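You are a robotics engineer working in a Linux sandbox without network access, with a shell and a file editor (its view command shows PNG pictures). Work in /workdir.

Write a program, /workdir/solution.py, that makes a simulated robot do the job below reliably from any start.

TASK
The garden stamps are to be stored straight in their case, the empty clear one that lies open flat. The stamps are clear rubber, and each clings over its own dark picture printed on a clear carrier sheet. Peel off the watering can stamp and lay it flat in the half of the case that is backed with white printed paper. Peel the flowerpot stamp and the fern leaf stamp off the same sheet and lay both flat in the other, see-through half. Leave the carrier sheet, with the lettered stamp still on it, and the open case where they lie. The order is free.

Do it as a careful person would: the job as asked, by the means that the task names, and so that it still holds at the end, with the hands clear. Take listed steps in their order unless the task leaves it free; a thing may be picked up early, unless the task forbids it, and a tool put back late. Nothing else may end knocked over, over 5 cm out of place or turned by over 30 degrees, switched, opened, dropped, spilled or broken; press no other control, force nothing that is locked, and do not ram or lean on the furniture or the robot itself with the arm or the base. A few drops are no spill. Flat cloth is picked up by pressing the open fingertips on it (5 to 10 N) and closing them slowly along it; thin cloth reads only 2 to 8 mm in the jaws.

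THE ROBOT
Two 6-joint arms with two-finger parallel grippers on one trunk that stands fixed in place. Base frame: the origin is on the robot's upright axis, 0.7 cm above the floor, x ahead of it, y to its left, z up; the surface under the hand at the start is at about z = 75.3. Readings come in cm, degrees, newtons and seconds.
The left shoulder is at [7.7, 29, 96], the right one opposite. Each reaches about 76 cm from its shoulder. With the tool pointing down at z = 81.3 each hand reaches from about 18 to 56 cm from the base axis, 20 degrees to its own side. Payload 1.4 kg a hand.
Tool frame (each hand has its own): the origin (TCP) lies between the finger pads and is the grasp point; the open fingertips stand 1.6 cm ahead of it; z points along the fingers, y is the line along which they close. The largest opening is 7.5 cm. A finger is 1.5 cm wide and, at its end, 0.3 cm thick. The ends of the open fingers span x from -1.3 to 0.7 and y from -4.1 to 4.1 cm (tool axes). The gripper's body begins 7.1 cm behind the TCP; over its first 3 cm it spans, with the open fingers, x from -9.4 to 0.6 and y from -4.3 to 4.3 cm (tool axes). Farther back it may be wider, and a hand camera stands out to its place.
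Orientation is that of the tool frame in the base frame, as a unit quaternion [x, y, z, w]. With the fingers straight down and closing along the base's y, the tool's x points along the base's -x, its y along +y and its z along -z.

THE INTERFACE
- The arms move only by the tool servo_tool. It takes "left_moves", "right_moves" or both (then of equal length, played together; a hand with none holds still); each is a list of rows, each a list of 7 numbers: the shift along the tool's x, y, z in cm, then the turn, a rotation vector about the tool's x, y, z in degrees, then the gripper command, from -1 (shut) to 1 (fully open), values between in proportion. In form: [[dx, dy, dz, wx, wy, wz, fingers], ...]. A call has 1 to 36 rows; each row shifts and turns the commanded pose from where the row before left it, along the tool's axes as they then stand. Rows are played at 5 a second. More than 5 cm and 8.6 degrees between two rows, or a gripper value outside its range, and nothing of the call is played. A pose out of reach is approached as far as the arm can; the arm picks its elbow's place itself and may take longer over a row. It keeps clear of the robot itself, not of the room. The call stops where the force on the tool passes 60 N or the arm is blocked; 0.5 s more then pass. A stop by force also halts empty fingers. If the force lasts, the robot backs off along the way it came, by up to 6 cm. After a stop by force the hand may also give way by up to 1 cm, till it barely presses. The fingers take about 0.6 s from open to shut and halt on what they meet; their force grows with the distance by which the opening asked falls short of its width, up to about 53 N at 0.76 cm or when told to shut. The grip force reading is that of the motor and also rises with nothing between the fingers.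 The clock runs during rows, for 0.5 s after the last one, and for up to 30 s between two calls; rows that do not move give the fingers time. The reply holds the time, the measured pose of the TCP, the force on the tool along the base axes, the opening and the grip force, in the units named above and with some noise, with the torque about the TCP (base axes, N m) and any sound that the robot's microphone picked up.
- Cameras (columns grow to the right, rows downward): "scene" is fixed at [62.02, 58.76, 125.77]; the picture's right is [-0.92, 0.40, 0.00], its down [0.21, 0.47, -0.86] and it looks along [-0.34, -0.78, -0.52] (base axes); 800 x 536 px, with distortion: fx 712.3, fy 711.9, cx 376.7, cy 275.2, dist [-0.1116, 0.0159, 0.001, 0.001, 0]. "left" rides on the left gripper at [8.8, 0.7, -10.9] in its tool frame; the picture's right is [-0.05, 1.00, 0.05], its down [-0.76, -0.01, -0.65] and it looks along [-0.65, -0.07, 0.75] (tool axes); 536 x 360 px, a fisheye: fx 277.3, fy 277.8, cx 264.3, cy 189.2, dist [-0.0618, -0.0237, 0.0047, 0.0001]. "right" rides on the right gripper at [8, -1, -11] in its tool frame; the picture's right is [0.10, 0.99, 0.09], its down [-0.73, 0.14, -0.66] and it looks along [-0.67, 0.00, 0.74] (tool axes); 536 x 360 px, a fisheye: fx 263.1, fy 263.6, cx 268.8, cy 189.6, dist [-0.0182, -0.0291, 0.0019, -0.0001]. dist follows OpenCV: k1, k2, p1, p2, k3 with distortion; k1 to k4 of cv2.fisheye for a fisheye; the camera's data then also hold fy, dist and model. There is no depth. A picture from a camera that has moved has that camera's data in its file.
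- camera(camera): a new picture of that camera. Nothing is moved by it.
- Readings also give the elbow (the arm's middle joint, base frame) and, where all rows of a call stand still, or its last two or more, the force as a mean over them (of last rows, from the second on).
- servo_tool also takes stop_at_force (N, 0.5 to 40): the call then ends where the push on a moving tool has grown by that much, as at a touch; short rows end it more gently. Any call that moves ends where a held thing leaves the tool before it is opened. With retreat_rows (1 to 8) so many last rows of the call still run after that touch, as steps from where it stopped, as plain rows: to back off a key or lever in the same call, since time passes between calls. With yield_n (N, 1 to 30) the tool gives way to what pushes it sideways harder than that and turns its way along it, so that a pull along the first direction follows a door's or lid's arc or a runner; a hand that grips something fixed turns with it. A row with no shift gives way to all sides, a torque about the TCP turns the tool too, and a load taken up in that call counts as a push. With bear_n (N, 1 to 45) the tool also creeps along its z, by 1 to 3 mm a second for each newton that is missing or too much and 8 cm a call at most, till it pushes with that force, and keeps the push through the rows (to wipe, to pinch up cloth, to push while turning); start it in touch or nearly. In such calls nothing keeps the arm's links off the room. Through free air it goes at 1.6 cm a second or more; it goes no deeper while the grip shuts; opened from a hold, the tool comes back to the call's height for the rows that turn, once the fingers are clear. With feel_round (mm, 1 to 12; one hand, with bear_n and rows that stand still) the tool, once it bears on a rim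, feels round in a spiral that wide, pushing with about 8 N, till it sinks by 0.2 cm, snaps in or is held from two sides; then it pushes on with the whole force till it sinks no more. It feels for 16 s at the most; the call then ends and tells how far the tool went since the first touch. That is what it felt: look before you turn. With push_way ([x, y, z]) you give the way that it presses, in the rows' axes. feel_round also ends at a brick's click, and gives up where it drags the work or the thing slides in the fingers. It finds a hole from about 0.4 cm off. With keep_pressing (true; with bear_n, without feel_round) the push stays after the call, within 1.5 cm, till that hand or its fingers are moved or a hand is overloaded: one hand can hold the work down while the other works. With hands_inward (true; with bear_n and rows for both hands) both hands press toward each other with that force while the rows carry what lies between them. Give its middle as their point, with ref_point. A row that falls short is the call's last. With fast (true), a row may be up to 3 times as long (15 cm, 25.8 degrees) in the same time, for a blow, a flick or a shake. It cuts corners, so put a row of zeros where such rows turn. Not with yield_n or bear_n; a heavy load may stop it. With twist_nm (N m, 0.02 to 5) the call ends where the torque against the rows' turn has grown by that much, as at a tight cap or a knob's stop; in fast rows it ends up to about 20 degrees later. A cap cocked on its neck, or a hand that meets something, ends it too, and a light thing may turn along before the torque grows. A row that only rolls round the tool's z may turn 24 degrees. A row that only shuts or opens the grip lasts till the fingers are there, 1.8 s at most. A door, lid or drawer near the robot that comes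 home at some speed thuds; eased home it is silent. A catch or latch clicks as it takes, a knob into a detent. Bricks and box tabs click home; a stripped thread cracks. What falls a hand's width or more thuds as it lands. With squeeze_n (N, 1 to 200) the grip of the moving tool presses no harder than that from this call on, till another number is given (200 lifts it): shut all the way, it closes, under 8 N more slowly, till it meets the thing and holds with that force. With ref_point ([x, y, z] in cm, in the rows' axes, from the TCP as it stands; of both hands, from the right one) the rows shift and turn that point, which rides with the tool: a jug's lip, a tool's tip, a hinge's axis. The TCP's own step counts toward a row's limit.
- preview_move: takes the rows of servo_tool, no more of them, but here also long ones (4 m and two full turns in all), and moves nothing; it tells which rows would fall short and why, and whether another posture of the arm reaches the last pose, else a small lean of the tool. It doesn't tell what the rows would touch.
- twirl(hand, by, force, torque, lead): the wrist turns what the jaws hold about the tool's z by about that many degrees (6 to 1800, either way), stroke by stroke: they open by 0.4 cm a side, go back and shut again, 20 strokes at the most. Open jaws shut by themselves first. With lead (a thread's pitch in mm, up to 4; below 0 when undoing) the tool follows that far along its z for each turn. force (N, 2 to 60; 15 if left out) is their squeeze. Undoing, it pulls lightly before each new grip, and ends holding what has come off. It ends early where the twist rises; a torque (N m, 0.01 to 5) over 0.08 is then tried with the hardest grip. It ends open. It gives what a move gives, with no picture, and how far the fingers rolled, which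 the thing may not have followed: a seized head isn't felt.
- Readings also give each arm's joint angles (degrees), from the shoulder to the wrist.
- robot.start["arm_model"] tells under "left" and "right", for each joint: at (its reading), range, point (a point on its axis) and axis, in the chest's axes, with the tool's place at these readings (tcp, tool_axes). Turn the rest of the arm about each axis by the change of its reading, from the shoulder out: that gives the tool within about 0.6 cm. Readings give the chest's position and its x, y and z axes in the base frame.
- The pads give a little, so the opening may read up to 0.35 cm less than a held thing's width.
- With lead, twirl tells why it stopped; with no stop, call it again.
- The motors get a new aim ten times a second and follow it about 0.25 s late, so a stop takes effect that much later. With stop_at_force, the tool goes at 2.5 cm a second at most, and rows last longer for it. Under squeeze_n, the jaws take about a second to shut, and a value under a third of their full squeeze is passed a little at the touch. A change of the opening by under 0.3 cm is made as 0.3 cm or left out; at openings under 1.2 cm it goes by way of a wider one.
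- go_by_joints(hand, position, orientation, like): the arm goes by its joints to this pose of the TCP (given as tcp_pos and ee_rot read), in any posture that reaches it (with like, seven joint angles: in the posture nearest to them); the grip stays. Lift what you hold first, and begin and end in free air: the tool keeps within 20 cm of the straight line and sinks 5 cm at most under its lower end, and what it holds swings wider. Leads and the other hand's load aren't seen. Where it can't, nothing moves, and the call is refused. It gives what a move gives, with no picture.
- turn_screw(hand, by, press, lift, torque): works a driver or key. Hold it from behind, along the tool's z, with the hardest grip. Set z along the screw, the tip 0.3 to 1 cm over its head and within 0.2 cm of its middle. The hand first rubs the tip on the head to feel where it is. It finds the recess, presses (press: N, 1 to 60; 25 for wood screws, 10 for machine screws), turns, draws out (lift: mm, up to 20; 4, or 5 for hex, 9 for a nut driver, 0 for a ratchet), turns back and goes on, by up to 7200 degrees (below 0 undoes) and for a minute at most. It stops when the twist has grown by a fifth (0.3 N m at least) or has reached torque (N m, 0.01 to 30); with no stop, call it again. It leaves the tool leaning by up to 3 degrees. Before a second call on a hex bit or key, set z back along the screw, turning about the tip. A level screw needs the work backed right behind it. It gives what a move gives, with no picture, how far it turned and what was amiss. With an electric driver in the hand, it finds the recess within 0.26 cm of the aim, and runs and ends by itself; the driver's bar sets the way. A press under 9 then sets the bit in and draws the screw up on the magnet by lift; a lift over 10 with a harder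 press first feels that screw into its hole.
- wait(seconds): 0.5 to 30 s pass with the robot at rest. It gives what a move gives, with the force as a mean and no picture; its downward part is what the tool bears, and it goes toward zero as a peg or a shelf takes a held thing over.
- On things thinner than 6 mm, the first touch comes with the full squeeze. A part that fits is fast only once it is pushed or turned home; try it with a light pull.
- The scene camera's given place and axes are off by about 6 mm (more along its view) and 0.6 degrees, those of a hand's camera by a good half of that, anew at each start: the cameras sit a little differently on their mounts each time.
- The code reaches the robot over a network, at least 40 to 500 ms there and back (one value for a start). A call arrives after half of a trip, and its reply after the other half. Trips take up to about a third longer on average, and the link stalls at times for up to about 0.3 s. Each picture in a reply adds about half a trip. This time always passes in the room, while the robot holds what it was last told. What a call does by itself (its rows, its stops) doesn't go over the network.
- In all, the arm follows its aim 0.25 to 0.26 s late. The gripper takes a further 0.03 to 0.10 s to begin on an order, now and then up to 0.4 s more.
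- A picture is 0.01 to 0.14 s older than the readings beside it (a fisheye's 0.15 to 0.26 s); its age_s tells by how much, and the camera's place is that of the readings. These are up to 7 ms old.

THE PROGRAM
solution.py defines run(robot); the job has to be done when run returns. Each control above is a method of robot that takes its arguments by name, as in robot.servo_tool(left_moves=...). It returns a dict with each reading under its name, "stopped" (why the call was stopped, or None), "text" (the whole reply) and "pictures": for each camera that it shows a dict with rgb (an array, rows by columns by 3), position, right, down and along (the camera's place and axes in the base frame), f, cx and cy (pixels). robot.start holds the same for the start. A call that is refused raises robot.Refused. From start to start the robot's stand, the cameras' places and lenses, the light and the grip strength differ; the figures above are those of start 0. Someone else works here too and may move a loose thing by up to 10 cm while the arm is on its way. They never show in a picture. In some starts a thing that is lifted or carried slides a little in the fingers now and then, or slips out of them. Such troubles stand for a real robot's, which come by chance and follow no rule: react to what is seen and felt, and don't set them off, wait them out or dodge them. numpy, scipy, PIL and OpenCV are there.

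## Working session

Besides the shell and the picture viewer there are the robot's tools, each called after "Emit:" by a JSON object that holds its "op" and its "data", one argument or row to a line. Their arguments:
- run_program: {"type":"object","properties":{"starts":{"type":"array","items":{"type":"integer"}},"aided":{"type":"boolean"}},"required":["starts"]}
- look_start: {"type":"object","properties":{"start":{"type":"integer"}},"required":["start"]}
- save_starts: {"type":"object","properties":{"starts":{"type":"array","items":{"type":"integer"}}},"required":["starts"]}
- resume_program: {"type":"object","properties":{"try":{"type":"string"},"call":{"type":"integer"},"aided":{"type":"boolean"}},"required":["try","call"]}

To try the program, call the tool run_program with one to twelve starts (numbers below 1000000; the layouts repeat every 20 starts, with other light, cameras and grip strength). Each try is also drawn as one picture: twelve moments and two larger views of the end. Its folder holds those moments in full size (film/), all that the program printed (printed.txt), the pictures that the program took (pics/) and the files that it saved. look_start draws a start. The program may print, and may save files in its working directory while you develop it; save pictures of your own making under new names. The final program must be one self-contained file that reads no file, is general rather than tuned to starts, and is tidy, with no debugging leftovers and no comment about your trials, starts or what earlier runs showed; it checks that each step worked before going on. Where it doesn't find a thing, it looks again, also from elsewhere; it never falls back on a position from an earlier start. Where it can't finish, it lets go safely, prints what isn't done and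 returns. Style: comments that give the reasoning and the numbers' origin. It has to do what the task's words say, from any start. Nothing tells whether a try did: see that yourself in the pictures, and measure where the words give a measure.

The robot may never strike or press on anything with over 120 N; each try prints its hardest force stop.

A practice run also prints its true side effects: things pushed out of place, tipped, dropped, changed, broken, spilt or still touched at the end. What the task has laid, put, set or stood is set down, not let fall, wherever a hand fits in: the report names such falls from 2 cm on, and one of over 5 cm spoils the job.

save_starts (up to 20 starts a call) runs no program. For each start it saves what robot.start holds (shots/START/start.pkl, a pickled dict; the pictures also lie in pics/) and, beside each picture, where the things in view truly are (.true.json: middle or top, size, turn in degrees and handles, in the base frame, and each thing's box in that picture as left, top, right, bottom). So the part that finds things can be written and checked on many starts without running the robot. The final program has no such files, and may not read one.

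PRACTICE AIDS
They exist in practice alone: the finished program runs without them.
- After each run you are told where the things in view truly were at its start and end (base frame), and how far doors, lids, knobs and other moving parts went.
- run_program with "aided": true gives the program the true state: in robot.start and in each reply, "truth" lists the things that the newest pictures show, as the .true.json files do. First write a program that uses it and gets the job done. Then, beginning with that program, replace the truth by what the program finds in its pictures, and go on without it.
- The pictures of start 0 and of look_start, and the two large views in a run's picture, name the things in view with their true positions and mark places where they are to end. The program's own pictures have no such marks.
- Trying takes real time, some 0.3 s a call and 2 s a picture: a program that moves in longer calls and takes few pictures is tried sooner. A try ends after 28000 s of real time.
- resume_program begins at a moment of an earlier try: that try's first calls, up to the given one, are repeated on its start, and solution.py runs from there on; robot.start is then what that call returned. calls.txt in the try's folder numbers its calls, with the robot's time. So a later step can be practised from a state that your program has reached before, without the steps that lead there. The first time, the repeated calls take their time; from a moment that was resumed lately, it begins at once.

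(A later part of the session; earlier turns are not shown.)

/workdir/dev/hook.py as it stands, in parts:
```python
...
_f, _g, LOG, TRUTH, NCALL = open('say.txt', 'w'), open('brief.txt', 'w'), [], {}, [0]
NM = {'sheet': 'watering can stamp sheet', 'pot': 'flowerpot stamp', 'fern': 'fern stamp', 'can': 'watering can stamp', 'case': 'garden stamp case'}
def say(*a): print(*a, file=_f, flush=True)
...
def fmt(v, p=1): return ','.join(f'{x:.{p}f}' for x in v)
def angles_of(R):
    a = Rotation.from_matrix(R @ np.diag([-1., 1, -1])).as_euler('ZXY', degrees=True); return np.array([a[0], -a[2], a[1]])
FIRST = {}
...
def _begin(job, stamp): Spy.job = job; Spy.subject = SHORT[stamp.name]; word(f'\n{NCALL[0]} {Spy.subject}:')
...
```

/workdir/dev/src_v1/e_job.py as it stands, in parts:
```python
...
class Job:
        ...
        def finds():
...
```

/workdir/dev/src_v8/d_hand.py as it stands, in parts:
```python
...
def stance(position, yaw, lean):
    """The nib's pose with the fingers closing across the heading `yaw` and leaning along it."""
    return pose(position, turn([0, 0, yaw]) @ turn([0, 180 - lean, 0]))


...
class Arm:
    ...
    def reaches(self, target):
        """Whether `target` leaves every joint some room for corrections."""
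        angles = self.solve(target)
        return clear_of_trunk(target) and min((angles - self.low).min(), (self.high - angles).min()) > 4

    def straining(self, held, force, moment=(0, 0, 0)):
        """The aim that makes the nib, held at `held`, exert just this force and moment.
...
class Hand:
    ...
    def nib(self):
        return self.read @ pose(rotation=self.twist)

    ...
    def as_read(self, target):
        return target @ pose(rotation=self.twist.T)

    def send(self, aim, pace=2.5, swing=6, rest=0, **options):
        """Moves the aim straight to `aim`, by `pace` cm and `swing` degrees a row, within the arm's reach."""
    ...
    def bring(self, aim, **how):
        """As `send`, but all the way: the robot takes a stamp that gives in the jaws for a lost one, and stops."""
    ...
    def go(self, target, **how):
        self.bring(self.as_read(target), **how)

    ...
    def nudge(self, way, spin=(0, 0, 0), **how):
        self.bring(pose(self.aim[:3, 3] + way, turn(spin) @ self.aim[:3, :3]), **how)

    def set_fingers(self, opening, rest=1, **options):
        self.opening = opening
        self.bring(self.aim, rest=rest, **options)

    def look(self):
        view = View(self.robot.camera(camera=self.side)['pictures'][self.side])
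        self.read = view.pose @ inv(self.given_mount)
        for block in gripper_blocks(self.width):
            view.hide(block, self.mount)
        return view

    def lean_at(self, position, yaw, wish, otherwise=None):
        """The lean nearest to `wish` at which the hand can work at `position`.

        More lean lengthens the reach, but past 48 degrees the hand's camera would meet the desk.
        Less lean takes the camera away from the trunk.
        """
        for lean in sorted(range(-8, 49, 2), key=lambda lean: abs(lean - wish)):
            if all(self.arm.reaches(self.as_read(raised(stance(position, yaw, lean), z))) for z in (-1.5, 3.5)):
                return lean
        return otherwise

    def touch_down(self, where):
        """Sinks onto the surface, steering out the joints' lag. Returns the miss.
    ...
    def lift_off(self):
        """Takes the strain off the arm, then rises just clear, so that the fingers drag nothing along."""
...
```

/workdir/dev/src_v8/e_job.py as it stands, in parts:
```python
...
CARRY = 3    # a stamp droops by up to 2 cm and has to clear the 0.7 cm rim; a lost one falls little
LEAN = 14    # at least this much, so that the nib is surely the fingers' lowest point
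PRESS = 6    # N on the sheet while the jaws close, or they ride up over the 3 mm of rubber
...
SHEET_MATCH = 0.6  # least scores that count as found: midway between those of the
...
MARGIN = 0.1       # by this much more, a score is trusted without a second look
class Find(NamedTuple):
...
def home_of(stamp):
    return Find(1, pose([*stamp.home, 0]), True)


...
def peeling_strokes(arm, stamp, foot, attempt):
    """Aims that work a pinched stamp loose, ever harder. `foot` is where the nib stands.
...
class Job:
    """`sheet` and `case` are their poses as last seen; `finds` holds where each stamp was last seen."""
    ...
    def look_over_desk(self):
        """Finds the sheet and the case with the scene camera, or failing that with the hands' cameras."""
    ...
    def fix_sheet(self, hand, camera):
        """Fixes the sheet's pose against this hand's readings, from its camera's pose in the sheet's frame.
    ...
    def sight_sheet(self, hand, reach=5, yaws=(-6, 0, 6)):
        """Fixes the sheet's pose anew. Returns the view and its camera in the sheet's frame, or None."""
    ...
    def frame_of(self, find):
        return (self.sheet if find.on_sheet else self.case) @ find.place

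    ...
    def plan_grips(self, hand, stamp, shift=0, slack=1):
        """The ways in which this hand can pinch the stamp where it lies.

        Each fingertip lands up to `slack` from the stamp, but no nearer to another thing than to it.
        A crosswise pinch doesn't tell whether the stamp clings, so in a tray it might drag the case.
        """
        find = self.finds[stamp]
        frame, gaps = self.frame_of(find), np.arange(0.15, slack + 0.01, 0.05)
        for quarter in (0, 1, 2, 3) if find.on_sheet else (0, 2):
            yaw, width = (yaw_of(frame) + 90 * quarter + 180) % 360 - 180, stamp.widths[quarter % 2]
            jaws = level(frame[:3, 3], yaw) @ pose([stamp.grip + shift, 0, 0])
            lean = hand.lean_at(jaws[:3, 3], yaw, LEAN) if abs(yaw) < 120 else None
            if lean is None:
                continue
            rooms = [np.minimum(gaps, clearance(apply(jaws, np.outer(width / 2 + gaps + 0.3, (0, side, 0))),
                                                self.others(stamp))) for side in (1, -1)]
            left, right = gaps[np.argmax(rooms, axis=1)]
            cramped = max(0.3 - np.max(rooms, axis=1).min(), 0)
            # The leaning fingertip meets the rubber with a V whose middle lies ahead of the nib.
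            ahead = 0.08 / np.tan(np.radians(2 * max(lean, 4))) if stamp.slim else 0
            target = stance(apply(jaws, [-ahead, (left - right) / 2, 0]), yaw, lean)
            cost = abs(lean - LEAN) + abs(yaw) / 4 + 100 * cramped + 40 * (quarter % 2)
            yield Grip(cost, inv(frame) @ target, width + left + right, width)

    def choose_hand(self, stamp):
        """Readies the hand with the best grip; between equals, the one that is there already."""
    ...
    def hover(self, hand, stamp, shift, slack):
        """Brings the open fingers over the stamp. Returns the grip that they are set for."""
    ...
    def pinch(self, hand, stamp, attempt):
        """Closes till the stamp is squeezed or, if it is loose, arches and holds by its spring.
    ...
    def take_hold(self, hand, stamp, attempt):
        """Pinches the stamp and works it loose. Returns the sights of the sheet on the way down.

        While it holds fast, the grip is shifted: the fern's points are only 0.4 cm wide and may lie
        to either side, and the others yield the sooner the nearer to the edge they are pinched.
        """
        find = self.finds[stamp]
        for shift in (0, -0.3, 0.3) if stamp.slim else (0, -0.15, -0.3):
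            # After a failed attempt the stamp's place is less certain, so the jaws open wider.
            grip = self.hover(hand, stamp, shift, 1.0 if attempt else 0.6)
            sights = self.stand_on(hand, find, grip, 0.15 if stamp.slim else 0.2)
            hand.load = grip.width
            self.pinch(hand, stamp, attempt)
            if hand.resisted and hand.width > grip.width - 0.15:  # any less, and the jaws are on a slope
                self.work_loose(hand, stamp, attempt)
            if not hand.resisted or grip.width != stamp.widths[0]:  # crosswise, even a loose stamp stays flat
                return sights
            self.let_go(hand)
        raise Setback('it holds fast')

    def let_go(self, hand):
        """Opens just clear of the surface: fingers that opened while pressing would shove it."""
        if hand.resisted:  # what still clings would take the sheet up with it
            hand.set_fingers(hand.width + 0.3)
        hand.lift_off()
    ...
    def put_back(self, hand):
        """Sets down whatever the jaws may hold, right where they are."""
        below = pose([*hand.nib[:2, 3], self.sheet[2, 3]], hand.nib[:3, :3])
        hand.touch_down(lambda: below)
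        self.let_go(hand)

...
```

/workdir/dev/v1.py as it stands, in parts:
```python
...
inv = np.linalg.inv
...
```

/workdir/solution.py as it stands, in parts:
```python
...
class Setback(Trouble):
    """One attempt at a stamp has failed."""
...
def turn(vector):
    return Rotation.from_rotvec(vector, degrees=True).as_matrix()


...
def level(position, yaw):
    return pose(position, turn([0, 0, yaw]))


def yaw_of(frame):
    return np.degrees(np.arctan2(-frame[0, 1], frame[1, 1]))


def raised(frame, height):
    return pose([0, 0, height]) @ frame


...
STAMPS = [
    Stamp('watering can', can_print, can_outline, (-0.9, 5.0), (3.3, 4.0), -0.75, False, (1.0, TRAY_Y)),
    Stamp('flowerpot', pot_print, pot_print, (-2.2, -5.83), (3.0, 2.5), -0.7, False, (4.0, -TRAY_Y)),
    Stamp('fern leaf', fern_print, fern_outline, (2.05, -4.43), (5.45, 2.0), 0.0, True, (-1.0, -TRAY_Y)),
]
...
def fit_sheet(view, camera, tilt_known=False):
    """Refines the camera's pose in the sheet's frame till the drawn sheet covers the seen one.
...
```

```bash
cd /workdir && for d in runs/031_* runs/034_* runs/036_*; do echo "${d#runs/} $(grep 'fern:' $d/brief.txt | sed -E 's/@[0-9]+//g; s/ n[0-9]+//g; s/ z[-0-9.]+//g; s/C 0[^ ]* DONE.*//; s/^[0-9]+ fern://; s/cal[0-9.]+//; s/COVERED STAYED/ST/g' | cut -c1-420)"; done
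```

```text
031_start40  | r30 x-0.06 w5.29 | r28 x0.03 w5.21 | r29 x-0.09 w5.52 s2 w3.45 bare 
031_start42  | r47 x-0.04 w5.5 s1 w3.36 bare case0.58 
031_start44  | r41 x0.11 w5.43 s0 w5.1 HELD ST S 0.78(2.0,-4.3,180) TRUE fern(2.0,-4.3) y0 t0 | r41 x-0.04 w5.53 s1 w4.97 HELD ST S 0.79(2.0,-4.5,-0) TRUE fern(2.1,-4.3) y0 t0 | r42 x0.10 w5.53 s3 w3.42 bare case0.58 
031_start46  | r30 x0.12 w5.52 s4 w3.48 bare 
031_start57  | r42 x-0.06 w5.51 s6 w3.46 ST S 0.87(2.1,-4.3,-179) TRUE fern(2.1,-4.3) y0 t0 | r41 x0.11 w5.51 s1 w3.26 bare case0.58 
031_start9  | l32 x0.14 w5.51 s5 w3.29 bare 
034_start100  | r30 x0.13 w5.54 s0 w3.39 bare 
034_start101   | r18 x0.07 w5.52 s3 w3.32 bare 
034_start102  | r47 x0.13 w5.51 s4 w3.28 bare 
034_start103  | r13 x-0.08 w5.51 s4 w3.44 bare 
034_start104  | r42 x-0.08 w5.51 s5 w3.46 ST S 0.78(2.0,-4.5,-1) TRUE | r43 x-0.13 w5.53 s1 w3.29 bare 
034_start105  | r12 x0.08 w3.6 ST S 0.80(1.9,-4.5,-0) TRUE | r12 x-0.05 w3.4 ST S 0.75(2.0,-4.5,-0) TRUE | r13 x-0.08 w3.4 ST S 0.77(2.0,-4.5,-0) TRUE | r13 x-0.03 w3.4 ST S 0.77(2.0,-4.5,-0) TRUE | r13 x0.10 w3.4 ST S 0.80(2.0,-4.5,-0) TRUE | r13 x0.00 w3.4 ST S 0.75(2.0,-4.4,-1) TRUE | r13 x0.09 w3.4 ST S 0.77(2.0,-4.5,-0) TRUE | r13 x0.05 w5.51 s0 w3.43 ST S 0.79(1.9,-4.5,-0) TRUE 
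034_start106  | r28 x0.06 w5.52 s3 w3.44 bare 
034_start107  | r14 x0.14 w5.52 s3 w3.52 bare 
034_start108  | l13 x-0.07 w5.49 s0 w3.53 ST S 0.83(2.0,-4.5,-0) TRUE | l14 x0.08 w5.52 s5 w3.33 bare case0.56 
034_start109  | l34 x0.14 w5.52 s2 w3.3 bare 
036_start102  | r45 x0.11 w5.51 s2 w4.75 HELD | r43 x-0.12 w5.0 | r48 x0.00 w5.18 S 0.82(2.0,-4.5,-0) TRUE fern(2.0,-4.4) y0 t0 | r46 x-0.02 w5.47 s2 w3.31 ST S 0.79(2.0,-4.5,-1) TRUE fern(2.1,-4.3) y0 t0 | r47 x0.00 w5.15 | r45 x0.09 w5.51 s3 w4.86 HELD | r46 x0.04 w4.79 LAG2 S 0.79(2.0,-4.5,-1) TRUE fern(1.9,-4.4) y0 t0 | r44 x-0.13 w5.47 s8 w4.93 HELD | r44 x-0.12 w5.36 s5 w5.08 HELD | r44 x-0.06 w4.75 S 0.83(2.0,-4.5,-1) TRUE
036_start104  | r42 x0.09 w5.6 s1 w3.38 bare 
036_start105  | r14 x-0.06 w5.51 s5 w3.33 bare 
036_start108  | l14 x-0.03 w5.52 s6 w3.3 bare case0.58 
036_start125  | r14 x0.02 w5.49 s4 w3.35 bare 
```

```bash
cd /workdir
cat dev/x9.py; ls src; grep -n "def \|^class " src/e_job.py | head -50
```

```text
# repeated fern peels with variants; the fern is put back each time (it clings anew)
def zr(name='fern'):
    return np.array(TRUTH[NM[name]]['foot_top_z']) - FIRST[NM['sheet']]['centre'][2]
def rel(name='fern'):
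    t, sh = TRUTH[NM[name]], TRUTH[NM['sheet']]
    c = turn([0, 0, -sh['yaw']]) @ (np.array(t['centre']) - sh['centre'])
    return level([c[0], c[1], 0], t['yaw'] - sh['yaw'])
def variant(S=12, P=2, side=-1, dwell=1.5, step=10, to=4.75):
    def work(job, hand):
        foot = hand.read; heading = turn([0, 0, yaw_of(foot)]); narrowest = 0.63 * hand.load
        if abs(to - hand.opening) > .2: hand.set_fingers(to, squeeze_n=S)
        free = lambda r: r[hand.side + '_grip_force'] < 6 or hand.width < 5.15
        for M in range(30, 151, step):
            r = hand.send(hand.arm.straining(foot, (0, 0, -P), heading @ [side * M, 0, 0]), pace=0.4, swing=1.5, squeeze_n=S); how = '!' if r['stopped'] else 'm'
            if free(r): break
            if dwell:
                r = job.robot.wait(seconds=dwell); hand.note(r); how = 'w'
                say(NCALL[0], hand.side[0], 'work', f"{fmt(hand.nib[:3,3],2)} a{fmt(angles_of(hand.nib[:3,:3]))} wait - w{hand.width},{r[hand.side+'_grip_force']:.0f} {state('fern')}")
                if free(r): break
        mark = f'{how}{M}:{zr()[1]:.1f}'
        hand.bring(hand.arm.straining(foot, (0, 0, -max(P, 3))), pace=0.4, swing=1.5, squeeze_n=12)
        job.pinch(hand, narrowest, 12)
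        return mark + ('' if zr()[1] > 1.8 else f':{zr()[1]:.1f}')
    return work
VARIANTS = dict(M=variant(), N=variant(side=1), O=variant(S=20), P=variant(dwell=0, step=15), Q=variant(to=5.1), R=variant(side=1, S=20, to=5.1))
ROUNDS = 3
def _run(robot):
    global word
    job = Job(robot); st = STAMPS[2]; _begin(job, st); out = word
    word = lambda *a: say('##', *a)
    job.look_over_desk()
    names = list(VARIANTS) * ROUNDS; k = int(abs(FIRST[NM['sheet']]['centre'][1]) * 10) % len(names)
    for name in names[k:] + names[:k]:
        job.finds[st] = Find(1, rel(), True); h = job.choose_hand(st)
        job.take_hold(h, st, 0); job.pinch(h, 4.7, 12); foot = h.nib; w = h.width
        back = home_of(st).place @ inv(job.frame_of(job.finds[st])) @ foot; back = stance([*back[:2, 3], 0], yaw_of(back), 0); y0 = yaw_of(rel())
        mark = VARIANTS[name](job, h) if w > 5.3 else job.work_loose(h, st, 1)
        if h.resisted: job.let_go(h); ok = False
        else: h.lift_off(); h.go(raised(foot, CARRY), pace=0.6, rest=2); job.sight_sheet(h); ok = zr()[0] > .6
        out(f"{name}{'+' if ok else '-'}[{angles_of(foot[:3,:3])[1]:.0f} {mark}{'' if abs(w-5.51)<.04 else f' w{w}'}]" if w > 5.3 else f'({w}{"+" if ok else "-"})')
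        if ok:
            t = job.sheet @ back; back = stance(back[:3, 3], yaw_of(back), h.least_lean(t[:3, 3], yaw_of(t)) or 46); h.go(raised(job.sheet @ back, CARRY), swing=3, pace=.6)
            h.touch_down(lambda: job.sheet @ back); f = h.nib; job.let_go(h)
            h.set_fingers(0.6, rest=3); h.touch_down(lambda: raised(f, .3)); h.lift_off(); h.nudge([0, 0, 4]); h.look()
        else:
            h.set_fingers(7, squeeze_n=200); h.load = None
        if abs(yaw_of(rel())) > 8 or zr()[1] > .55: out(f'y{yaw_of(rel()):.0f}' + ('z' if zr()[1] > .55 else ''))
a_geometry.py
b_things.py
c_vision.py
d_hand.py
e_job.py
14:class Find(NamedTuple):
20:class Grip(NamedTuple):
27:def home_of(stamp):
31:def at_home(stamp, find):
36:def in_its_tray(stamp, find):
43:def peeling_strokes(arm, stamp, foot, attempt):
61:class Job:
64:    def __init__(self, robot):
73:    def park(self, hand):
81:    def read_desk(self, view, camera):
97:    def look_over_desk(self):
113:    def fix_sheet(self, hand, camera):
124:    def sight_sheet(self, hand, reach=5, yaws=(-6, 0, 6)):
133:    def sight_case(self, hand):
146:    def survey_sheet(self, hand, stamp):
167:    def calibrate(self, hand):
178:    def frame_of(self, find):
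181:    def others(self, stamp, frame=np.eye(4)):
187:    def seek_at(self, hand, stamp, centre):
207:    def seek(self, hand, stamp, laid):
226:    def plan_grips(self, hand, stamp, shift=0, slack=1):
250:    def choose_hand(self, stamp):
260:    def hover(self, hand, stamp, shift, slack):
276:    def stand_on(self, hand, find, grip, tolerance):
282:        def target():
303:    def pinch(self, hand, stamp, attempt):
316:    def work_loose(self, hand, stamp, attempt):
327:    def take_hold(self, hand, stamp, attempt):
347:    def let_go(self, hand):
356:    def put_back(self, hand):
362:    def came_away(self, hand, stamp, sights):
375:    def lift(self, hand, stamp, attempt):
385:    def lay_down(self, hand, stamp):
389:        def over(x, height):
413:    def store(self, stamp):
435:    def withdraw(self):
446:def run(robot):
```

```bash
cd /workdir && python3 - <<'EOF'
p='src/e_job.py'; s=open(p).read()
old=s[s.index("    def stand_on("):s.index("    def pinch(")]
new='''    def stand_on(self, hand, stamp, shift, slack):
        """Sets the open fingertips down round the stamp, anew if they miss, and presses them on.

        Returns the grip, and the sights of the sheet on the way down. They are needed because the
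        readings' error changes by up to 0.13 cm for each cm of height.
        """
        def target():
            if find.on_sheet:
                view = hand.look()
                match, camera = fit_sheet(view, inv(self.sheet) @ hand.camera)
                if match > SHEET_MATCH:
                    sights.append((view, camera))
                if match > SHEET_MATCH + MARGIN:  # the last views of a far leaning hand are too flat
                    self.fix_sheet(hand, camera)
            return self.frame_of(find) @ grip.nib

        find, grip, sights = self.finds[stamp], self.hover(hand, stamp, shift, slack), []
        for tries_left in range(4, -1, -1):
            miss = hand.touch_down(target)
            along, across, _ = abs(turn([0, 0, -yaw_of(hand.nib)]) @ miss)
            if (along < (0.15 if stamp.slim else 0.2) and across < 0.3) or not tries_left:
                break
            hand.lift_off()
            hand.nudge([*-miss[:2], 3], pace=0.3)
            if not hand.can_work_at(self.frame_of(find) @ grip.nib):  # it takes more lean than it seemed to
                grip = self.hover(hand, stamp, shift, slack)
        hand.bring(hand.arm.straining(hand.read, (0, 0, -PRESS)), pace=0.3)
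        return grip, sights

'''
s=s.replace(old,new)
old=s[s.index("        find = self.finds[stamp]\n        for shift in"):s.index("    def let_go(")]
new='''        for shift in (0, -0.3, 0.3) if stamp.slim else (0, -0.15, -0.3):
            # After a failed attempt the stamp's place is less certain, so the jaws open wider.
            grip, sights = self.stand_on(hand, stamp, shift, 1.0 if attempt else 0.6)
            hand.load, square = grip.width, grip.width - 0.15  # any narrower, and the jaws are on a slope
            self.pinch(hand, stamp, attempt)
            well_held = hand.resisted and hand.width > square
            if well_held:
                self.work_loose(hand, stamp, attempt)
            if not hand.resisted or grip.width != stamp.widths[0]:  # crosswise, even a loose stamp stays flat
                return sights
            slipped = well_held and hand.width < square
            self.let_go(hand)
            if slipped:
                raise Setback('it has slipped, and may lie elsewhere now')
        raise Setback('it holds fast')

'''
s=s.replace(old,new); open(p,'w').write(s)
p='src/d_hand.py'; s=open(p).read()
s=s.replace('''    def lean_at(self''','''    def can_work_at(self, target):
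        """Whether the arm has the room to press at `target` and to rise from it."""
        return all(self.arm.reaches(self.as_read(raised(target, height))) for height in (-1.5, 3.5))

    def lean_at(self''')
s=s.replace("if all(self.arm.reaches(self.as_read(raised(stance(position, yaw, lean), z))) for z in (-1.5, 3.5)):","if self.can_work_at(stance(position, yaw, lean)):")
open(p,'w').write(s)
EOF
cat > dev/x13.py <<'EOF'
# fern episodes: what to do at the moment the grip force drops. V re-press, W open+re-press, X let go and pick afresh
def zr(): return np.array(TRUTH[NM['fern']]['foot_top_z']) - FIRST[NM['sheet']]['centre'][2]
def rel():
    t, sh = TRUTH[NM['fern']], TRUTH[NM['sheet']]
    c = turn([0, 0, -sh['yaw']]) @ (np.array(t['centre']) - sh['centre'])
    return level([c[0], c[1], 0], t['yaw'] - sh['yaw'])
MODE, MARK = ['V'], []
def work_loose(self, hand, stamp, attempt):
    foot = hand.read
    for k, aim in enumerate(peeling_strokes(hand.arm, stamp, foot, 0)):
        hand.send(aim, pace=0.4, swing=1.5, rest=7)
        if not hand.resisted: break
    MARK.append(f's{k}^{zr()[1]:.1f}')
    if hand.resisted: return
    if MODE[0] == 'X':
        self.let_go(hand); raise Setback('x')
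    if MODE[0] == 'W':
        hand.opening = hand.load + 1; hand.bring(hand.read, pace=0.4, swing=1.5, rest=2)
        hand.bring(hand.arm.straining(foot, (0, 0, -PRESS)), pace=0.4, swing=1.5)
    else:
        hand.bring(hand.arm.straining(foot, (0, 0, -PRESS / 2)), pace=0.4, swing=1.5)
    self.pinch(hand, stamp, attempt)
    if hand.resisted: MARK.append(f'h{hand.width:.1f}')
Job.work_loose = work_loose
_stand = Job.stand_on
def stand_on(self, *a):
    MARK.append('_'); return _stand(self, *a)
Job.stand_on = stand_on
def _run(robot):
    global word
    job = Job(robot); st = STAMPS[2]; _begin(job, st); out = word
    word = lambda *a: say('##', *a)
    job.look_over_desk()
    names = list('VWX') * 3; k = int(abs(FIRST[NM['sheet']]['centre'][1]) * 10) % 3
    try:
      for MODE[0] in names[k:] + names[:k]:
        out('\n ' + MODE[0]); s0 = np.array(TRUTH[NM['sheet']]['centre'])
        for attempt in range(5):
            job.finds[st] = Find(1, rel(), True); h = job.choose_hand(st); before = rel(); MARK.clear(); ok = False
            try:
                job.take_hold(h, st, min(attempt, 1)); foot = h.nib
                back = home_of(st).place @ inv(job.frame_of(job.finds[st])) @ foot; back = stance([*back[:2, 3], 0], yaw_of(back), 0)
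                h.lift_off(); h.go(raised(foot, CARRY), pace=0.6, rest=2); job.sight_sheet(h); ok = zr()[0] > .6
                if not ok: job.put_back(h) if zr()[1] > 1 else h.set_fingers(7, squeeze_n=200); h.load = None
            except Setback: pass
            if ok: out(''.join(MARK) + '+'); break
            job.sight_sheet(h); d = inv(before) @ rel()
            out(''.join(MARK) + f'({d[0,3]:.1f},{d[1,3]:.1f},{yaw_of(d):.0f})' + ('z' if zr()[1] > .6 else ''))
        out(f"l{angles_of(h.nib[:3,:3])[1]:.0f} sh{fmt((np.array(TRUTH[NM['sheet']]['centre']) - s0)[:2])}")
        if ok:
            t = job.sheet @ back; back = stance(back[:3, 3], yaw_of(back), h.lean_at(t[:3, 3], yaw_of(t), LEAN, 46)); h.go(raised(job.sheet @ back, CARRY), swing=3, pace=.6)
            h.touch_down(lambda: job.sheet @ back); f = h.nib; job.let_go(h)
            h.set_fingers(0.6, rest=3); h.touch_down(lambda: raised(f, .3)); h.lift_off(); h.nudge([0, 0, 4]); job.sight_sheet(h)
    except Trouble as t: out('TROUBLE', t)
    word = out
EOF
sh dev/mk.sh dev/x13.py
```

```text
(no output)
```

Emit:
{"op": "run_program", "data": {
  "starts": [140,144,126,9,57,124],
  "aided": true
}}

```text
start 140: the program ran to its end; ended at 2459 s after 1835 calls; force stops 0; side effects: none; picture: runs/042_start140/film.png
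truly, at the start (base frame, cm): watering can stamp middle [56.4, 7.4, 75.7], turned 3.0 degrees; garden stamp case cover tray top [38.6, 8.5, 75.6], turned -87.0 degrees; flowerpot stamp middle [55.0, -3.5, 75.7], turned 3.0 degrees; garden stamp case base tray top [39.3, -6.4, 75.6], turned -87.0 degrees; fern stamp middle [59.1, -1.8, 75.7], turned 3.0 degrees; garden stamp case middle [39.3, -6.5, 75.7], turned -87.0 degrees; garden stamp case lid middle [38.6, 9.2, 75.6], turned to 90.0 degrees (shut 0.0, open 90.0); garden stamp case sleeve middle [38.6, 8.7, 75.4], turned to -0.0 degrees (shut 0.0, open 5.0); garden stamp case spine middle [38.9, 1.1, 75.4], turned to 90.0 degrees (shut 0.0, open 90.0); watering can stamp sheet middle [56.9, 2.4, 75.5], turned 3.0 degrees; thank-you stamp middle [56.9, 3.0, 75.7], turned 3.0 degrees; cardstock sheet middle [60.8, 27.6, 75.4], its own corners [[51.8, 34.1, 75.4], [51.7, 21.4, 75.4], [69.8, 21.2, 75.4], [69.9, 33.9, 75.4]], 100% lying open
truly, at the end (base frame, cm): watering can stamp middle [56.0, 5.9, 75.7], turned 4.0 degrees; garden stamp case cover tray top [38.6, 8.5, 75.6], turned -87.0 degrees; flowerpot stamp middle [54.8, -5.1, 75.7], turned 4.0 degrees; garden stamp case base tray top [39.3, -6.4, 75.6], turned -87.0 degrees; fern stamp middle [58.8, -3.6, 75.7], turned 4.0 degrees; watering can stamp sheet middle [56.7, 0.9, 75.6], turned 4.0 degrees; thank-you stamp middle [56.6, 1.5, 75.7], turned 4.0 degrees; desk mat middle [73.9, 2.0, 75.4], turned -86.0 degrees; garden stamp case middle [39.3, -6.5, 75.7], turned -87.0 degrees; garden stamp case spine middle [38.9, 1.1, 75.4], turned to 90.0 degrees (shut 0.0, open 90.0); moth stamp middle [79.6, -3.8, 75.7], turned -88.0 degrees; garden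 stamp case sleeve middle [38.6, 8.7, 75.4], turned to -0.0 degrees (shut 0.0, open 5.0); garden stamp case lid middle [38.6, 9.2, 75.6], turned to 90.0 degrees (shut 0.0, open 90.0); tea stamp case spine middle [75.8, -22.8, 76.7], turned to -0.0 degrees (shut 0.0, open 90.0); best-wishes stamp middle [84.3, -3.6, 75.7], turned -88.0 degrees; daisy stamp sheet middle [84.5, -3.6, 75.5], turned -88.0 degrees
truly, parts that move: garden stamp case lid turns from 0 (shut) to 90 (open) degrees: 90 at the start, 90 to 90 on the way, 90 at the end; garden stamp case sleeve turns from 0 (shut) to 5 (open) degrees: -0 at the start, -0 to -0 on the way, -0 at the end; garden stamp case spine turns from 0 (shut) to 90 (open) degrees: 90 at the start, 90 to 90 on the way, 90 at the end; tea stamp case spine turns from 0 (shut) to 90 (open) degrees: -0 at the start, -0 to -0 on the way, -0 at the end

start 144: the program ran to its end; ended at 2533 s after 1799 calls; force stops 0; side effects: none; picture: runs/042_start144/film.png
truly, at the start (base frame, cm): watering can stamp middle [60.1, 10.0, 77.3], turned 6.0 degrees; garden stamp case cover tray top [42.2, 10.0, 77.2], turned -84.0 degrees; flowerpot stamp middle [59.3, -1.0, 77.3], turned 6.0 degrees; garden stamp case base tray top [43.8, -4.8, 77.2], turned -84.0 degrees; fern stamp middle [63.4, 0.9, 77.3], turned 6.0 degrees; garden stamp case lid middle [42.2, 10.6, 77.2], turned to 90.0 degrees (shut 0.0, open 90.0); garden stamp case middle [43.8, -4.9, 77.3], turned -84.0 degrees; garden stamp case sleeve middle [42.2, 10.2, 77.0], turned to -0.0 degrees (shut 0.0, open 5.0); garden stamp case spine middle [43.0, 2.7, 77.1], turned to 90.0 degrees (shut 0.0, open 90.0); thank-you stamp middle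 [60.8, 5.6, 77.3], turned 6.0 degrees; watering can stamp sheet middle [60.9, 5.0, 77.2], turned 6.0 degrees; cardstock sheet middle [63.2, 30.4, 77.0], its own corners [[53.9, 36.3, 77.0], [54.5, 23.6, 77.0], [72.6, 24.6, 77.0], [71.9, 37.2, 77.0]], 100% lying open
truly, at the end (base frame, cm): watering can stamp middle [57.6, 7.0, 77.3], turned 7.0 degrees; flowerpot stamp middle [57.1, -4.0, 77.4], turned 7.0 degrees; garden stamp case base tray top [43.8, -4.8, 77.2], turned -84.0 degrees; fern stamp middle [60.1, -1.8, 77.3], turned 7.0 degrees; watering can stamp sheet middle [58.5, 2.0, 77.2], turned 7.0 degrees; thank-you stamp middle [58.5, 2.6, 77.4], turned 7.0 degrees; garden stamp case middle [43.8, -4.9, 77.3], turned -84.0 degrees; garden stamp case spine middle [43.0, 2.7, 77.1], turned to 90.0 degrees (shut 0.0, open 90.0); desk mat middle [75.7, 4.2, 77.0], turned -83.0 degrees; garden stamp case sleeve middle [42.2, 10.2, 77.0], turned to -0.0 degrees (shut 0.0, open 5.0); garden stamp case lid middle [42.2, 10.6, 77.2], turned to 90.0 degrees (shut 0.0, open 90.0); moth stamp middle [82.0, -1.2, 77.3], turned -85.0 degrees; best-wishes stamp middle [86.7, -0.8, 77.3], turned -85.0 degrees; daisy stamp sheet middle [86.9, -0.7, 77.2], turned -85.0 degrees; tea stamp case spine middle [81.0, -19.5, 78.3], turned to -0.0 degrees (shut 0.0, open 90.0); tea stamp case sleeve middle [81.7, -26.1, 79.0], turned to -0.0 degrees (shut 0.0, open 5.0)
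truly, parts that move: garden stamp case lid turns from 0 (shut) to 90 (open) degrees: 90 at the start, 90 to 90 on the way, 90 at the end; garden stamp case sleeve turns from 0 (shut) to 5 (open) degrees: -0 at the start, -0 to -0 on the way, -0 at the end; garden stamp case spine turns from 0 (shut) to 90 (open) degrees: 90 at the start, 90 to 90 on the way, 90 at the end; butterfly stamp case spine turns from 0 (shut) to 90 (open) degrees: 0 at the start, 0 to 0 on the way, 0 at the end; tea stamp case spine turns from 0 (shut) to 90 (open) degrees: -0 at the start, -0 to -0 on the way, -0 at the end; tea stamp case sleeve turns from 0 (shut) to 5 (open) degrees: -0 at the start, -0 to -0 on the way, -0 at the end

start 126: the program crashed; ended at 1061 s after 848 calls; force stops 0; side effects: stamp fern is still touched; stamp fern doesn't lie flat; picture: runs/042_start126/film.png
truly, at the start (base frame, cm): watering can stamp middle [58.0, -1.4, 76.9], turned 1.0 degrees; garden stamp case cover tray top [40.2, 0.0, 76.8], turned -89.0 degrees; flowerpot stamp middle [56.3, -12.3, 76.9], turned 1.0 degrees; garden stamp case base tray top [40.6, -14.9, 76.8], turned -89.0 degrees; fern stamp middle [60.5, -10.8, 76.9], turned 1.0 degrees; garden stamp case lid middle [40.2, 0.6, 76.8], turned to 90.0 degrees (shut 0.0, open 90.0); garden stamp case sleeve middle [40.2, 0.1, 76.6], turned to -0.0 degrees (shut 0.0, open 5.0); garden stamp case middle [40.6, -15.0, 76.9], turned -89.0 degrees; garden stamp case spine middle [40.4, -7.4, 76.7], turned to 90.0 degrees (shut 0.0, open 90.0); watering can stamp sheet middle [58.4, -6.4, 76.8], turned 1.0 degrees; thank-you stamp middle [58.4, -5.8, 76.9], turned 1.0 degrees; cardstock sheet middle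 [62.7, 18.7, 76.6], its own corners [[53.9, 25.3, 76.6], [53.5, 12.6, 76.6], [71.6, 12.1, 76.6], [71.9, 24.8, 76.6]], 100% lying open; cardstock sheet middle [62.8, 34.2, 76.6], its own corners [[53.4, 40.0, 76.6], [54.2, 27.3, 76.6], [72.3, 28.4, 76.6], [71.5, 41.1, 76.6]], 100% lying open
truly, at the end (base frame, cm): watering can stamp middle [58.1, -1.5, 76.9], turned 1.0 degrees; garden stamp case cover tray top [40.2, 0.0, 76.8], turned -89.0 degrees; flowerpot stamp middle [56.4, -12.4, 76.9], turned 1.0 degrees; garden stamp case base tray top [40.6, -14.9, 76.8], turned -89.0 degrees; fern stamp middle [55.8, -9.2, 79.5], turned 12.0 degrees; watering can stamp sheet middle [58.5, -6.5, 76.8], turned 1.0 degrees; thank-you stamp middle [58.5, -5.9, 76.9], turned 1.0 degrees; garden stamp case spine middle [40.4, -7.4, 76.7], turned to 90.0 degrees (shut 0.0, open 90.0); garden stamp case middle [40.6, -15.0, 76.9], turned -89.0 degrees; garden stamp case sleeve middle [40.2, 0.1, 76.6], turned to -0.0 degrees (shut 0.0, open 5.0); garden stamp case lid middle [40.2, 0.6, 76.8], turned to 90.0 degrees (shut 0.0, open 90.0); desk mat middle [75.8, -6.1, 76.6], turned -89.0 degrees; moth stamp middle [81.2, -12.3, 76.9], turned -91.0 degrees; cardstock sheet middle [62.7, 18.7, 76.6], its own corners [[53.9, 25.3, 76.6], [53.5, 12.6, 76.6], [71.6, 12.1, 76.6], [71.9, 24.8, 76.6]], 100% lying open; best-wishes stamp middle [85.9, -12.4, 76.9], turned -91.0 degrees; daisy stamp sheet middle [86.1, -12.4, 76.8], turned -91.0 degrees
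truly, parts that move: garden stamp case lid turns from 0 (shut) to 90 (open) degrees: 90 at the start, 90 to 90 on the way, 90 at the end; garden stamp case sleeve turns from 0 (shut) to 5 (open) degrees: -0 at the start, -0 to -0 on the way, -0 at the end; garden stamp case spine turns from 0 (shut) to 90 (open) degrees: 90 at the start, 90 to 90 on the way, 90 at the end; tea stamp case spine turns from 0 (shut) to 90 (open) degrees: -0 at the start, -0 to -0 on the way, -0 at the end; tea stamp case sleeve turns from 0 (shut) to 5 (open) degrees: -0 at the start, -0 to -0 on the way, -0 at the end
most recent call last):
  File "<frozen runpy>", line 203, in _run_module_as_main
  File "<frozen runpy>", line 88, in _run_code
  File "solution.py", line 1285, in run
    try: _run(robot)
         ~~~~^^^^^^^
  File "solution.py", line 1331, in _run
    job.take_hold(h, st, min(attempt, 1)); foot = h.nib
    ~~~~~~~~~~~~~^^^^^^^^^^^^^^^^^^^^^^^^
  File "solution.py", line 1075, in take_hold
    grip, sights = self.stand_on(hand, stamp, shift, 1.0 if attempt else 0.6)
                   ~~~~~~~~~~~~~^^^^^^^^^^^^^^^^^^^^^^^^^^^^^^^^^^^^^^^^^^^^^
  File "solution.py", line 1317, in stand_on
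    MARK.append('_'); return _stand(self, *a)
                             ~~~~~~^^^^^^^^^^
  File "solution.py", line 1249, in g
    n = NCALL[0]; r = f(*a, **k); after(r, NCALL[0] - n, *a); return r
                      ~^^^^^^^^^
  File "solution.py", line 1030, in stand_on
    find, grip, sights = self.finds[stamp], self.hover(hand, stamp, shift, slack), []
                                            ~~~~~~~~~~^^^^^^^^^^^^^^^^^^^^^^^^^^^
  File "solution.py", line 1006, in hover
    hand.float_to(raised(target, HOVER), squeeze_n=200)
    ~~~~~~~~~~~~~^^^^^^^^^^^^^^^^^^^^^^^^^^^^^^^^^^^^^^
  File "solution.py", line 1249, in g
    n = NCALL[0]; r = f(*a, **k); after(r, NCALL[0] - n, *a); return r
                      ~^^^^^^^^^
  File "solution.py", line 667, in float_to
    self.go(target, rest=2, **how)
    ~~~~~~~^^^^^^^^^^^^^^^^^^^^^^^
  File "solution.py", line 660, in go
    self.bring(self.as_read(target), **how)
    ~~~~~~~~~~^^^^^^^^^^^^^^^^^^^^^^^^^^^^^
  File "solution.py", line 652, in bring
    stopped = self.send(aim, **how)['stopped']
              ~~~~~~~~~^^^^^^^^^^^^
  File "solution.py", line 1227, in send
    r = _send(self, *a, **k); s = self.side
  File "solution.py", line 643, in send
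    reply = self.robot.servo_tool(**{f'{self.side}_moves': rows + rest * [[0] * 6 + [fingers]]}, **options)
  File "solution.py", line 1223, in servo_tool
    def servo_tool(self, **k): return self.take(self.robot.servo_tool(**k))
                                                ~~~~~~~~~~~~~~~~~~~~~^^^^^
           ~~~~~~~~~~~~^^
Refused: row 20 steps farther than a row can; nothing moved

start 9: the program ran to its end; ended at 3285 s after 2642 calls; force stops 0; side effects: stamp fern doesn't lie flat; picture: runs/042_start9/film.png
truly, at the start (base frame, cm): watering can stamp middle [58.7, 12.7, 75.6], turned 4.0 degrees; garden stamp case cover tray top [40.9, 13.4, 75.5], turned -86.0 degrees; flowerpot stamp middle [57.6, 1.8, 75.6], turned 4.0 degrees; garden stamp case base tray top [42.0, -1.5, 75.5], turned -86.0 degrees; fern stamp middle [61.7, 3.5, 75.6], turned 4.0 degrees; garden stamp case middle [42.0, -1.6, 75.6], turned -86.0 degrees; garden stamp case lid middle [40.9, 14.0, 75.5], turned to 90.0 degrees (shut 0.0, open 90.0); garden stamp case sleeve middle [40.9, 13.5, 75.3], turned to -0.0 degrees (shut 0.0, open 5.0); garden stamp case spine middle [41.4, 6.0, 75.3], turned to 90.0 degrees (shut 0.0, open 90.0); watering can stamp sheet middle [59.4, 7.8, 75.4], turned 4.0 degrees; thank-you stamp middle [59.3, 8.4, 75.6], turned 4.0 degrees
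truly, at the end (base frame, cm): watering can stamp middle [61.9, 11.1, 75.6], turned 4.0 degrees; garden stamp case cover tray top [40.9, 13.4, 75.5], turned -86.0 degrees; flowerpot stamp middle [60.8, 0.2, 75.6], turned 4.0 degrees; garden stamp case base tray top [42.0, -1.5, 75.5], turned -86.0 degrees; fern stamp middle [63.4, 1.6, 75.7], turned 3.0 degrees; watering can stamp sheet middle [62.6, 6.1, 75.4], turned 4.0 degrees; thank-you stamp middle [62.5, 6.7, 75.6], turned 4.0 degrees; desk mat middle [79.8, 7.5, 75.3], turned -86.0 degrees; garden stamp case middle [42.0, -1.6, 75.6], turned -86.0 degrees; garden stamp case spine middle [41.4, 6.0, 75.3], turned to 90.0 degrees (shut 0.0, open 90.0); moth stamp middle [85.1, 1.2, 75.6], turned -87.0 degrees; tea stamp case spine middle [79.0, -17.0, 76.6], turned to -0.0 degrees (shut 0.0, open 90.0); garden stamp case sleeve middle [40.9, 13.5, 75.3], turned to -0.0 degrees (shut 0.0, open 5.0); garden stamp case lid middle [40.9, 14.0, 75.5], turned to 90.0 degrees (shut 0.0, open 90.0); daisy stamp sheet middle [90.0, 1.4, 75.4], turned -87.0 degrees; tea stamp case sleeve middle [79.5, -23.7, 77.3], turned to -0.0 degrees (shut 0.0, open 5.0)
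truly, parts that move: garden stamp case lid turns from 0 (shut) to 90 (open) degrees: 90 at the start, 90 to 90 on the way, 90 at the end; garden stamp case sleeve turns from 0 (shut) to 5 (open) degrees: -0 at the start, -0 to -0 on the way, -0 at the end; garden stamp case spine turns from 0 (shut) to 90 (open) degrees: 90 at the start, 90 to 90 on the way, 90 at the end; tea stamp case spine turns from 0 (shut) to 90 (open) degrees: -0 at the start, -0 to -0 on the way, -0 at the end; tea stamp case sleeve turns from 0 (shut) to 5 (open) degrees: -0 at the start, -0 to -0 on the way, -0 at the end

start 57: the program ran to its end; ended at 3450 s after 2686 calls; force stops 0; side effects: none; picture: runs/042_start57/film.png
truly, at the start (base frame, cm): watering can stamp middle [62.7, 5.3, 75.7], turned -4.0 degrees; garden stamp case cover tray top [45.1, 8.5, 75.6], turned -94.0 degrees; flowerpot stamp middle [59.9, -5.3, 75.7], turned -4.0 degrees; garden stamp case base tray top [44.0, -6.3, 75.6], turned -94.0 degrees; fern stamp middle [64.3, -4.2, 75.7], turned -4.0 degrees; garden stamp case middle [44.0, -6.5, 75.7], turned -94.0 degrees; garden stamp case spine middle [44.6, 1.2, 75.4], turned to 90.0 degrees (shut 0.0, open 90.0); garden stamp case sleeve middle [45.1, 8.7, 75.4], turned to -0.0 degrees (shut 0.0, open 5.0); garden stamp case lid middle [45.2, 9.2, 75.6], turned to 90.0 degrees (shut 0.0, open 90.0); watering can stamp sheet middle [62.5, 0.3, 75.5], turned -4.0 degrees; thank-you stamp middle [62.6, 0.9, 75.7], turned -4.0 degrees
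truly, at the end (base frame, cm): watering can stamp middle [62.6, 1.6, 75.7], turned -3.0 degrees; garden stamp case cover tray top [45.1, 8.5, 75.6], turned -94.0 degrees; flowerpot stamp middle [60.1, -9.1, 75.7], turned -3.0 degrees; garden stamp case base tray top [44.0, -6.3, 75.6], turned -94.0 degrees; fern stamp middle [63.7, -8.3, 75.7], turned -3.0 degrees; watering can stamp sheet middle [62.6, -3.4, 75.6], turned -3.0 degrees; thank-you stamp middle [62.7, -2.8, 75.7], turned -3.0 degrees; desk mat middle [79.9, -4.3, 75.4], turned -93.0 degrees; garden stamp case middle [44.0, -6.5, 75.7], turned -94.0 degrees; moth stamp middle [84.3, -10.9, 75.7], turned -94.0 degrees; garden stamp case spine middle [44.6, 1.2, 75.4], turned to 90.0 degrees (shut 0.0, open 90.0); tea stamp case spine middle [77.7, -27.8, 76.7], turned to -0.0 degrees (shut 0.0, open 90.0); garden stamp case sleeve middle [45.1, 8.7, 75.4], turned to -0.0 degrees (shut 0.0, open 5.0); garden stamp case lid middle [45.2, 9.2, 75.6], turned to 90.0 degrees (shut 0.0, open 90.0); daisy stamp sheet middle [89.2, -11.2, 75.5], turned -94.0 degrees; tea stamp case sleeve middle [77.3, -34.5, 77.4], turned to -0.0 degrees (shut 0.0, open 5.0)
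truly, parts that move: garden stamp case spine turns from 0 (shut) to 90 (open) degrees: 90 at the start, 90 to 90 on the way, 90 at the end; garden stamp case sleeve turns from 0 (shut) to 5 (open) degrees: -0 at the start, -0 to -0 on the way, -0 at the end; garden stamp case lid turns from 0 (shut) to 90 (open) degrees: 90 at the start, 90 to 90 on the way, 90 at the end; tea stamp case spine turns from 0 (shut) to 90 (open) degrees: -0 at the start, -0 to -0 on the way, -0 at the end; tea stamp case sleeve turns from 0 (shut) to 5 (open) degrees: -0 at the start, -0 to -0 on the way, -0 at the end

start 124: the program ran to its end; ended at 3877 s after 2536 calls; force stops 0; side effects: none; picture: runs/042_start124/film.png
truly, at the start (base frame, cm): watering can stamp middle [60.1, 10.0, 77.3], turned 6.0 degrees; garden stamp case cover tray top [42.2, 10.0, 77.2], turned -84.0 degrees; flowerpot stamp middle [59.3, -1.0, 77.3], turned 6.0 degrees; garden stamp case base tray top [43.8, -4.8, 77.2], turned -84.0 degrees; fern stamp middle [63.4, 0.9, 77.3], turned 6.0 degrees; garden stamp case lid middle [42.2, 10.6, 77.2], turned to 90.0 degrees (shut 0.0, open 90.0); garden stamp case sleeve middle [42.2, 10.2, 77.0], turned to -0.0 degrees (shut 0.0, open 5.0); garden stamp case spine middle [43.0, 2.7, 77.1], turned to 90.0 degrees (shut 0.0, open 90.0); garden stamp case middle [43.8, -4.9, 77.3], turned -84.0 degrees; thank-you stamp middle [60.8, 5.6, 77.3], turned 6.0 degrees; watering can stamp sheet middle [60.9, 5.0, 77.2], turned 6.0 degrees; cardstock sheet middle [63.2, 30.4, 77.0], its own corners [[53.9, 36.3, 77.0], [54.5, 23.6, 77.0], [72.6, 24.6, 77.0], [71.9, 37.2, 77.0]], 100% lying open; cardstock sheet middle [62.1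, 45.9, 77.0], its own corners [[52.3, 50.9, 77.0], [54.0, 38.3, 77.0], [71.9, 40.9, 77.0], [70.2, 53.4, 77.0]], 100% lying open
truly, at the end (base frame, cm): watering can stamp middle [61.9, 7.6, 77.3], turned 7.0 degrees; garden stamp case cover tray top [42.2, 10.0, 77.2], turned -84.0 degrees; flowerpot stamp middle [61.3, -3.4, 77.4], turned 7.0 degrees; garden stamp case base tray top [43.8, -4.8, 77.2], turned -84.0 degrees; fern stamp middle [64.7, -1.2, 77.3], turned 8.0 degrees; watering can stamp sheet middle [62.8, 2.7, 77.2], turned 7.0 degrees; thank-you stamp middle [62.7, 3.3, 77.4], turned 7.0 degrees; desk mat middle [80.0, 4.8, 77.0], turned -83.0 degrees; garden stamp case middle [43.8, -4.9, 77.3], turned -84.0 degrees; garden stamp case spine middle [43.0, 2.7, 77.1], turned to 90.0 degrees (shut 0.0, open 90.0); moth stamp middle [85.8, -1.0, 77.3], turned -84.0 degrees; tea stamp case spine middle [81.2, -19.2, 78.3], turned to -0.0 degrees (shut 0.0, open 90.0); garden stamp case sleeve middle [42.2, 10.2, 77.0], turned to -0.0 degrees (shut 0.0, open 5.0); garden stamp case lid middle [42.2, 10.6, 77.2], turned to 90.0 degrees (shut 0.0, open 90.0); daisy stamp sheet middle [90.7, -0.5, 77.2], turned -84.0 degrees; tea stamp case sleeve middle [81.9, -25.8, 79.0], turned to -0.0 degrees (shut 0.0, open 5.0)
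truly, parts that move: garden stamp case lid turns from 0 (shut) to 90 (open) degrees: 90 at the start, 90 to 90 on the way, 90 at the end; garden stamp case sleeve turns from 0 (shut) to 5 (open) degrees: -0 at the start, -0 to -0 on the way, -0 at the end; garden stamp case spine turns from 0 (shut) to 90 (open) degrees: 90 at the start, 90 to 90 on the way, 90 at the end; tea stamp case spine turns from 0 (shut) to 90 (open) degrees: -0 at the start, -0 to -0 on the way, -0 at the end; tea stamp case sleeve turns from 0 (shut) to 5 (open) degrees: -0 at the start, -0 to -0 on the way, -0 at the end; tea stamp case lid turns from 0 (shut) to 90 (open) degrees: -0 at the start, -0 to -0 on the way, -0 at the end
```

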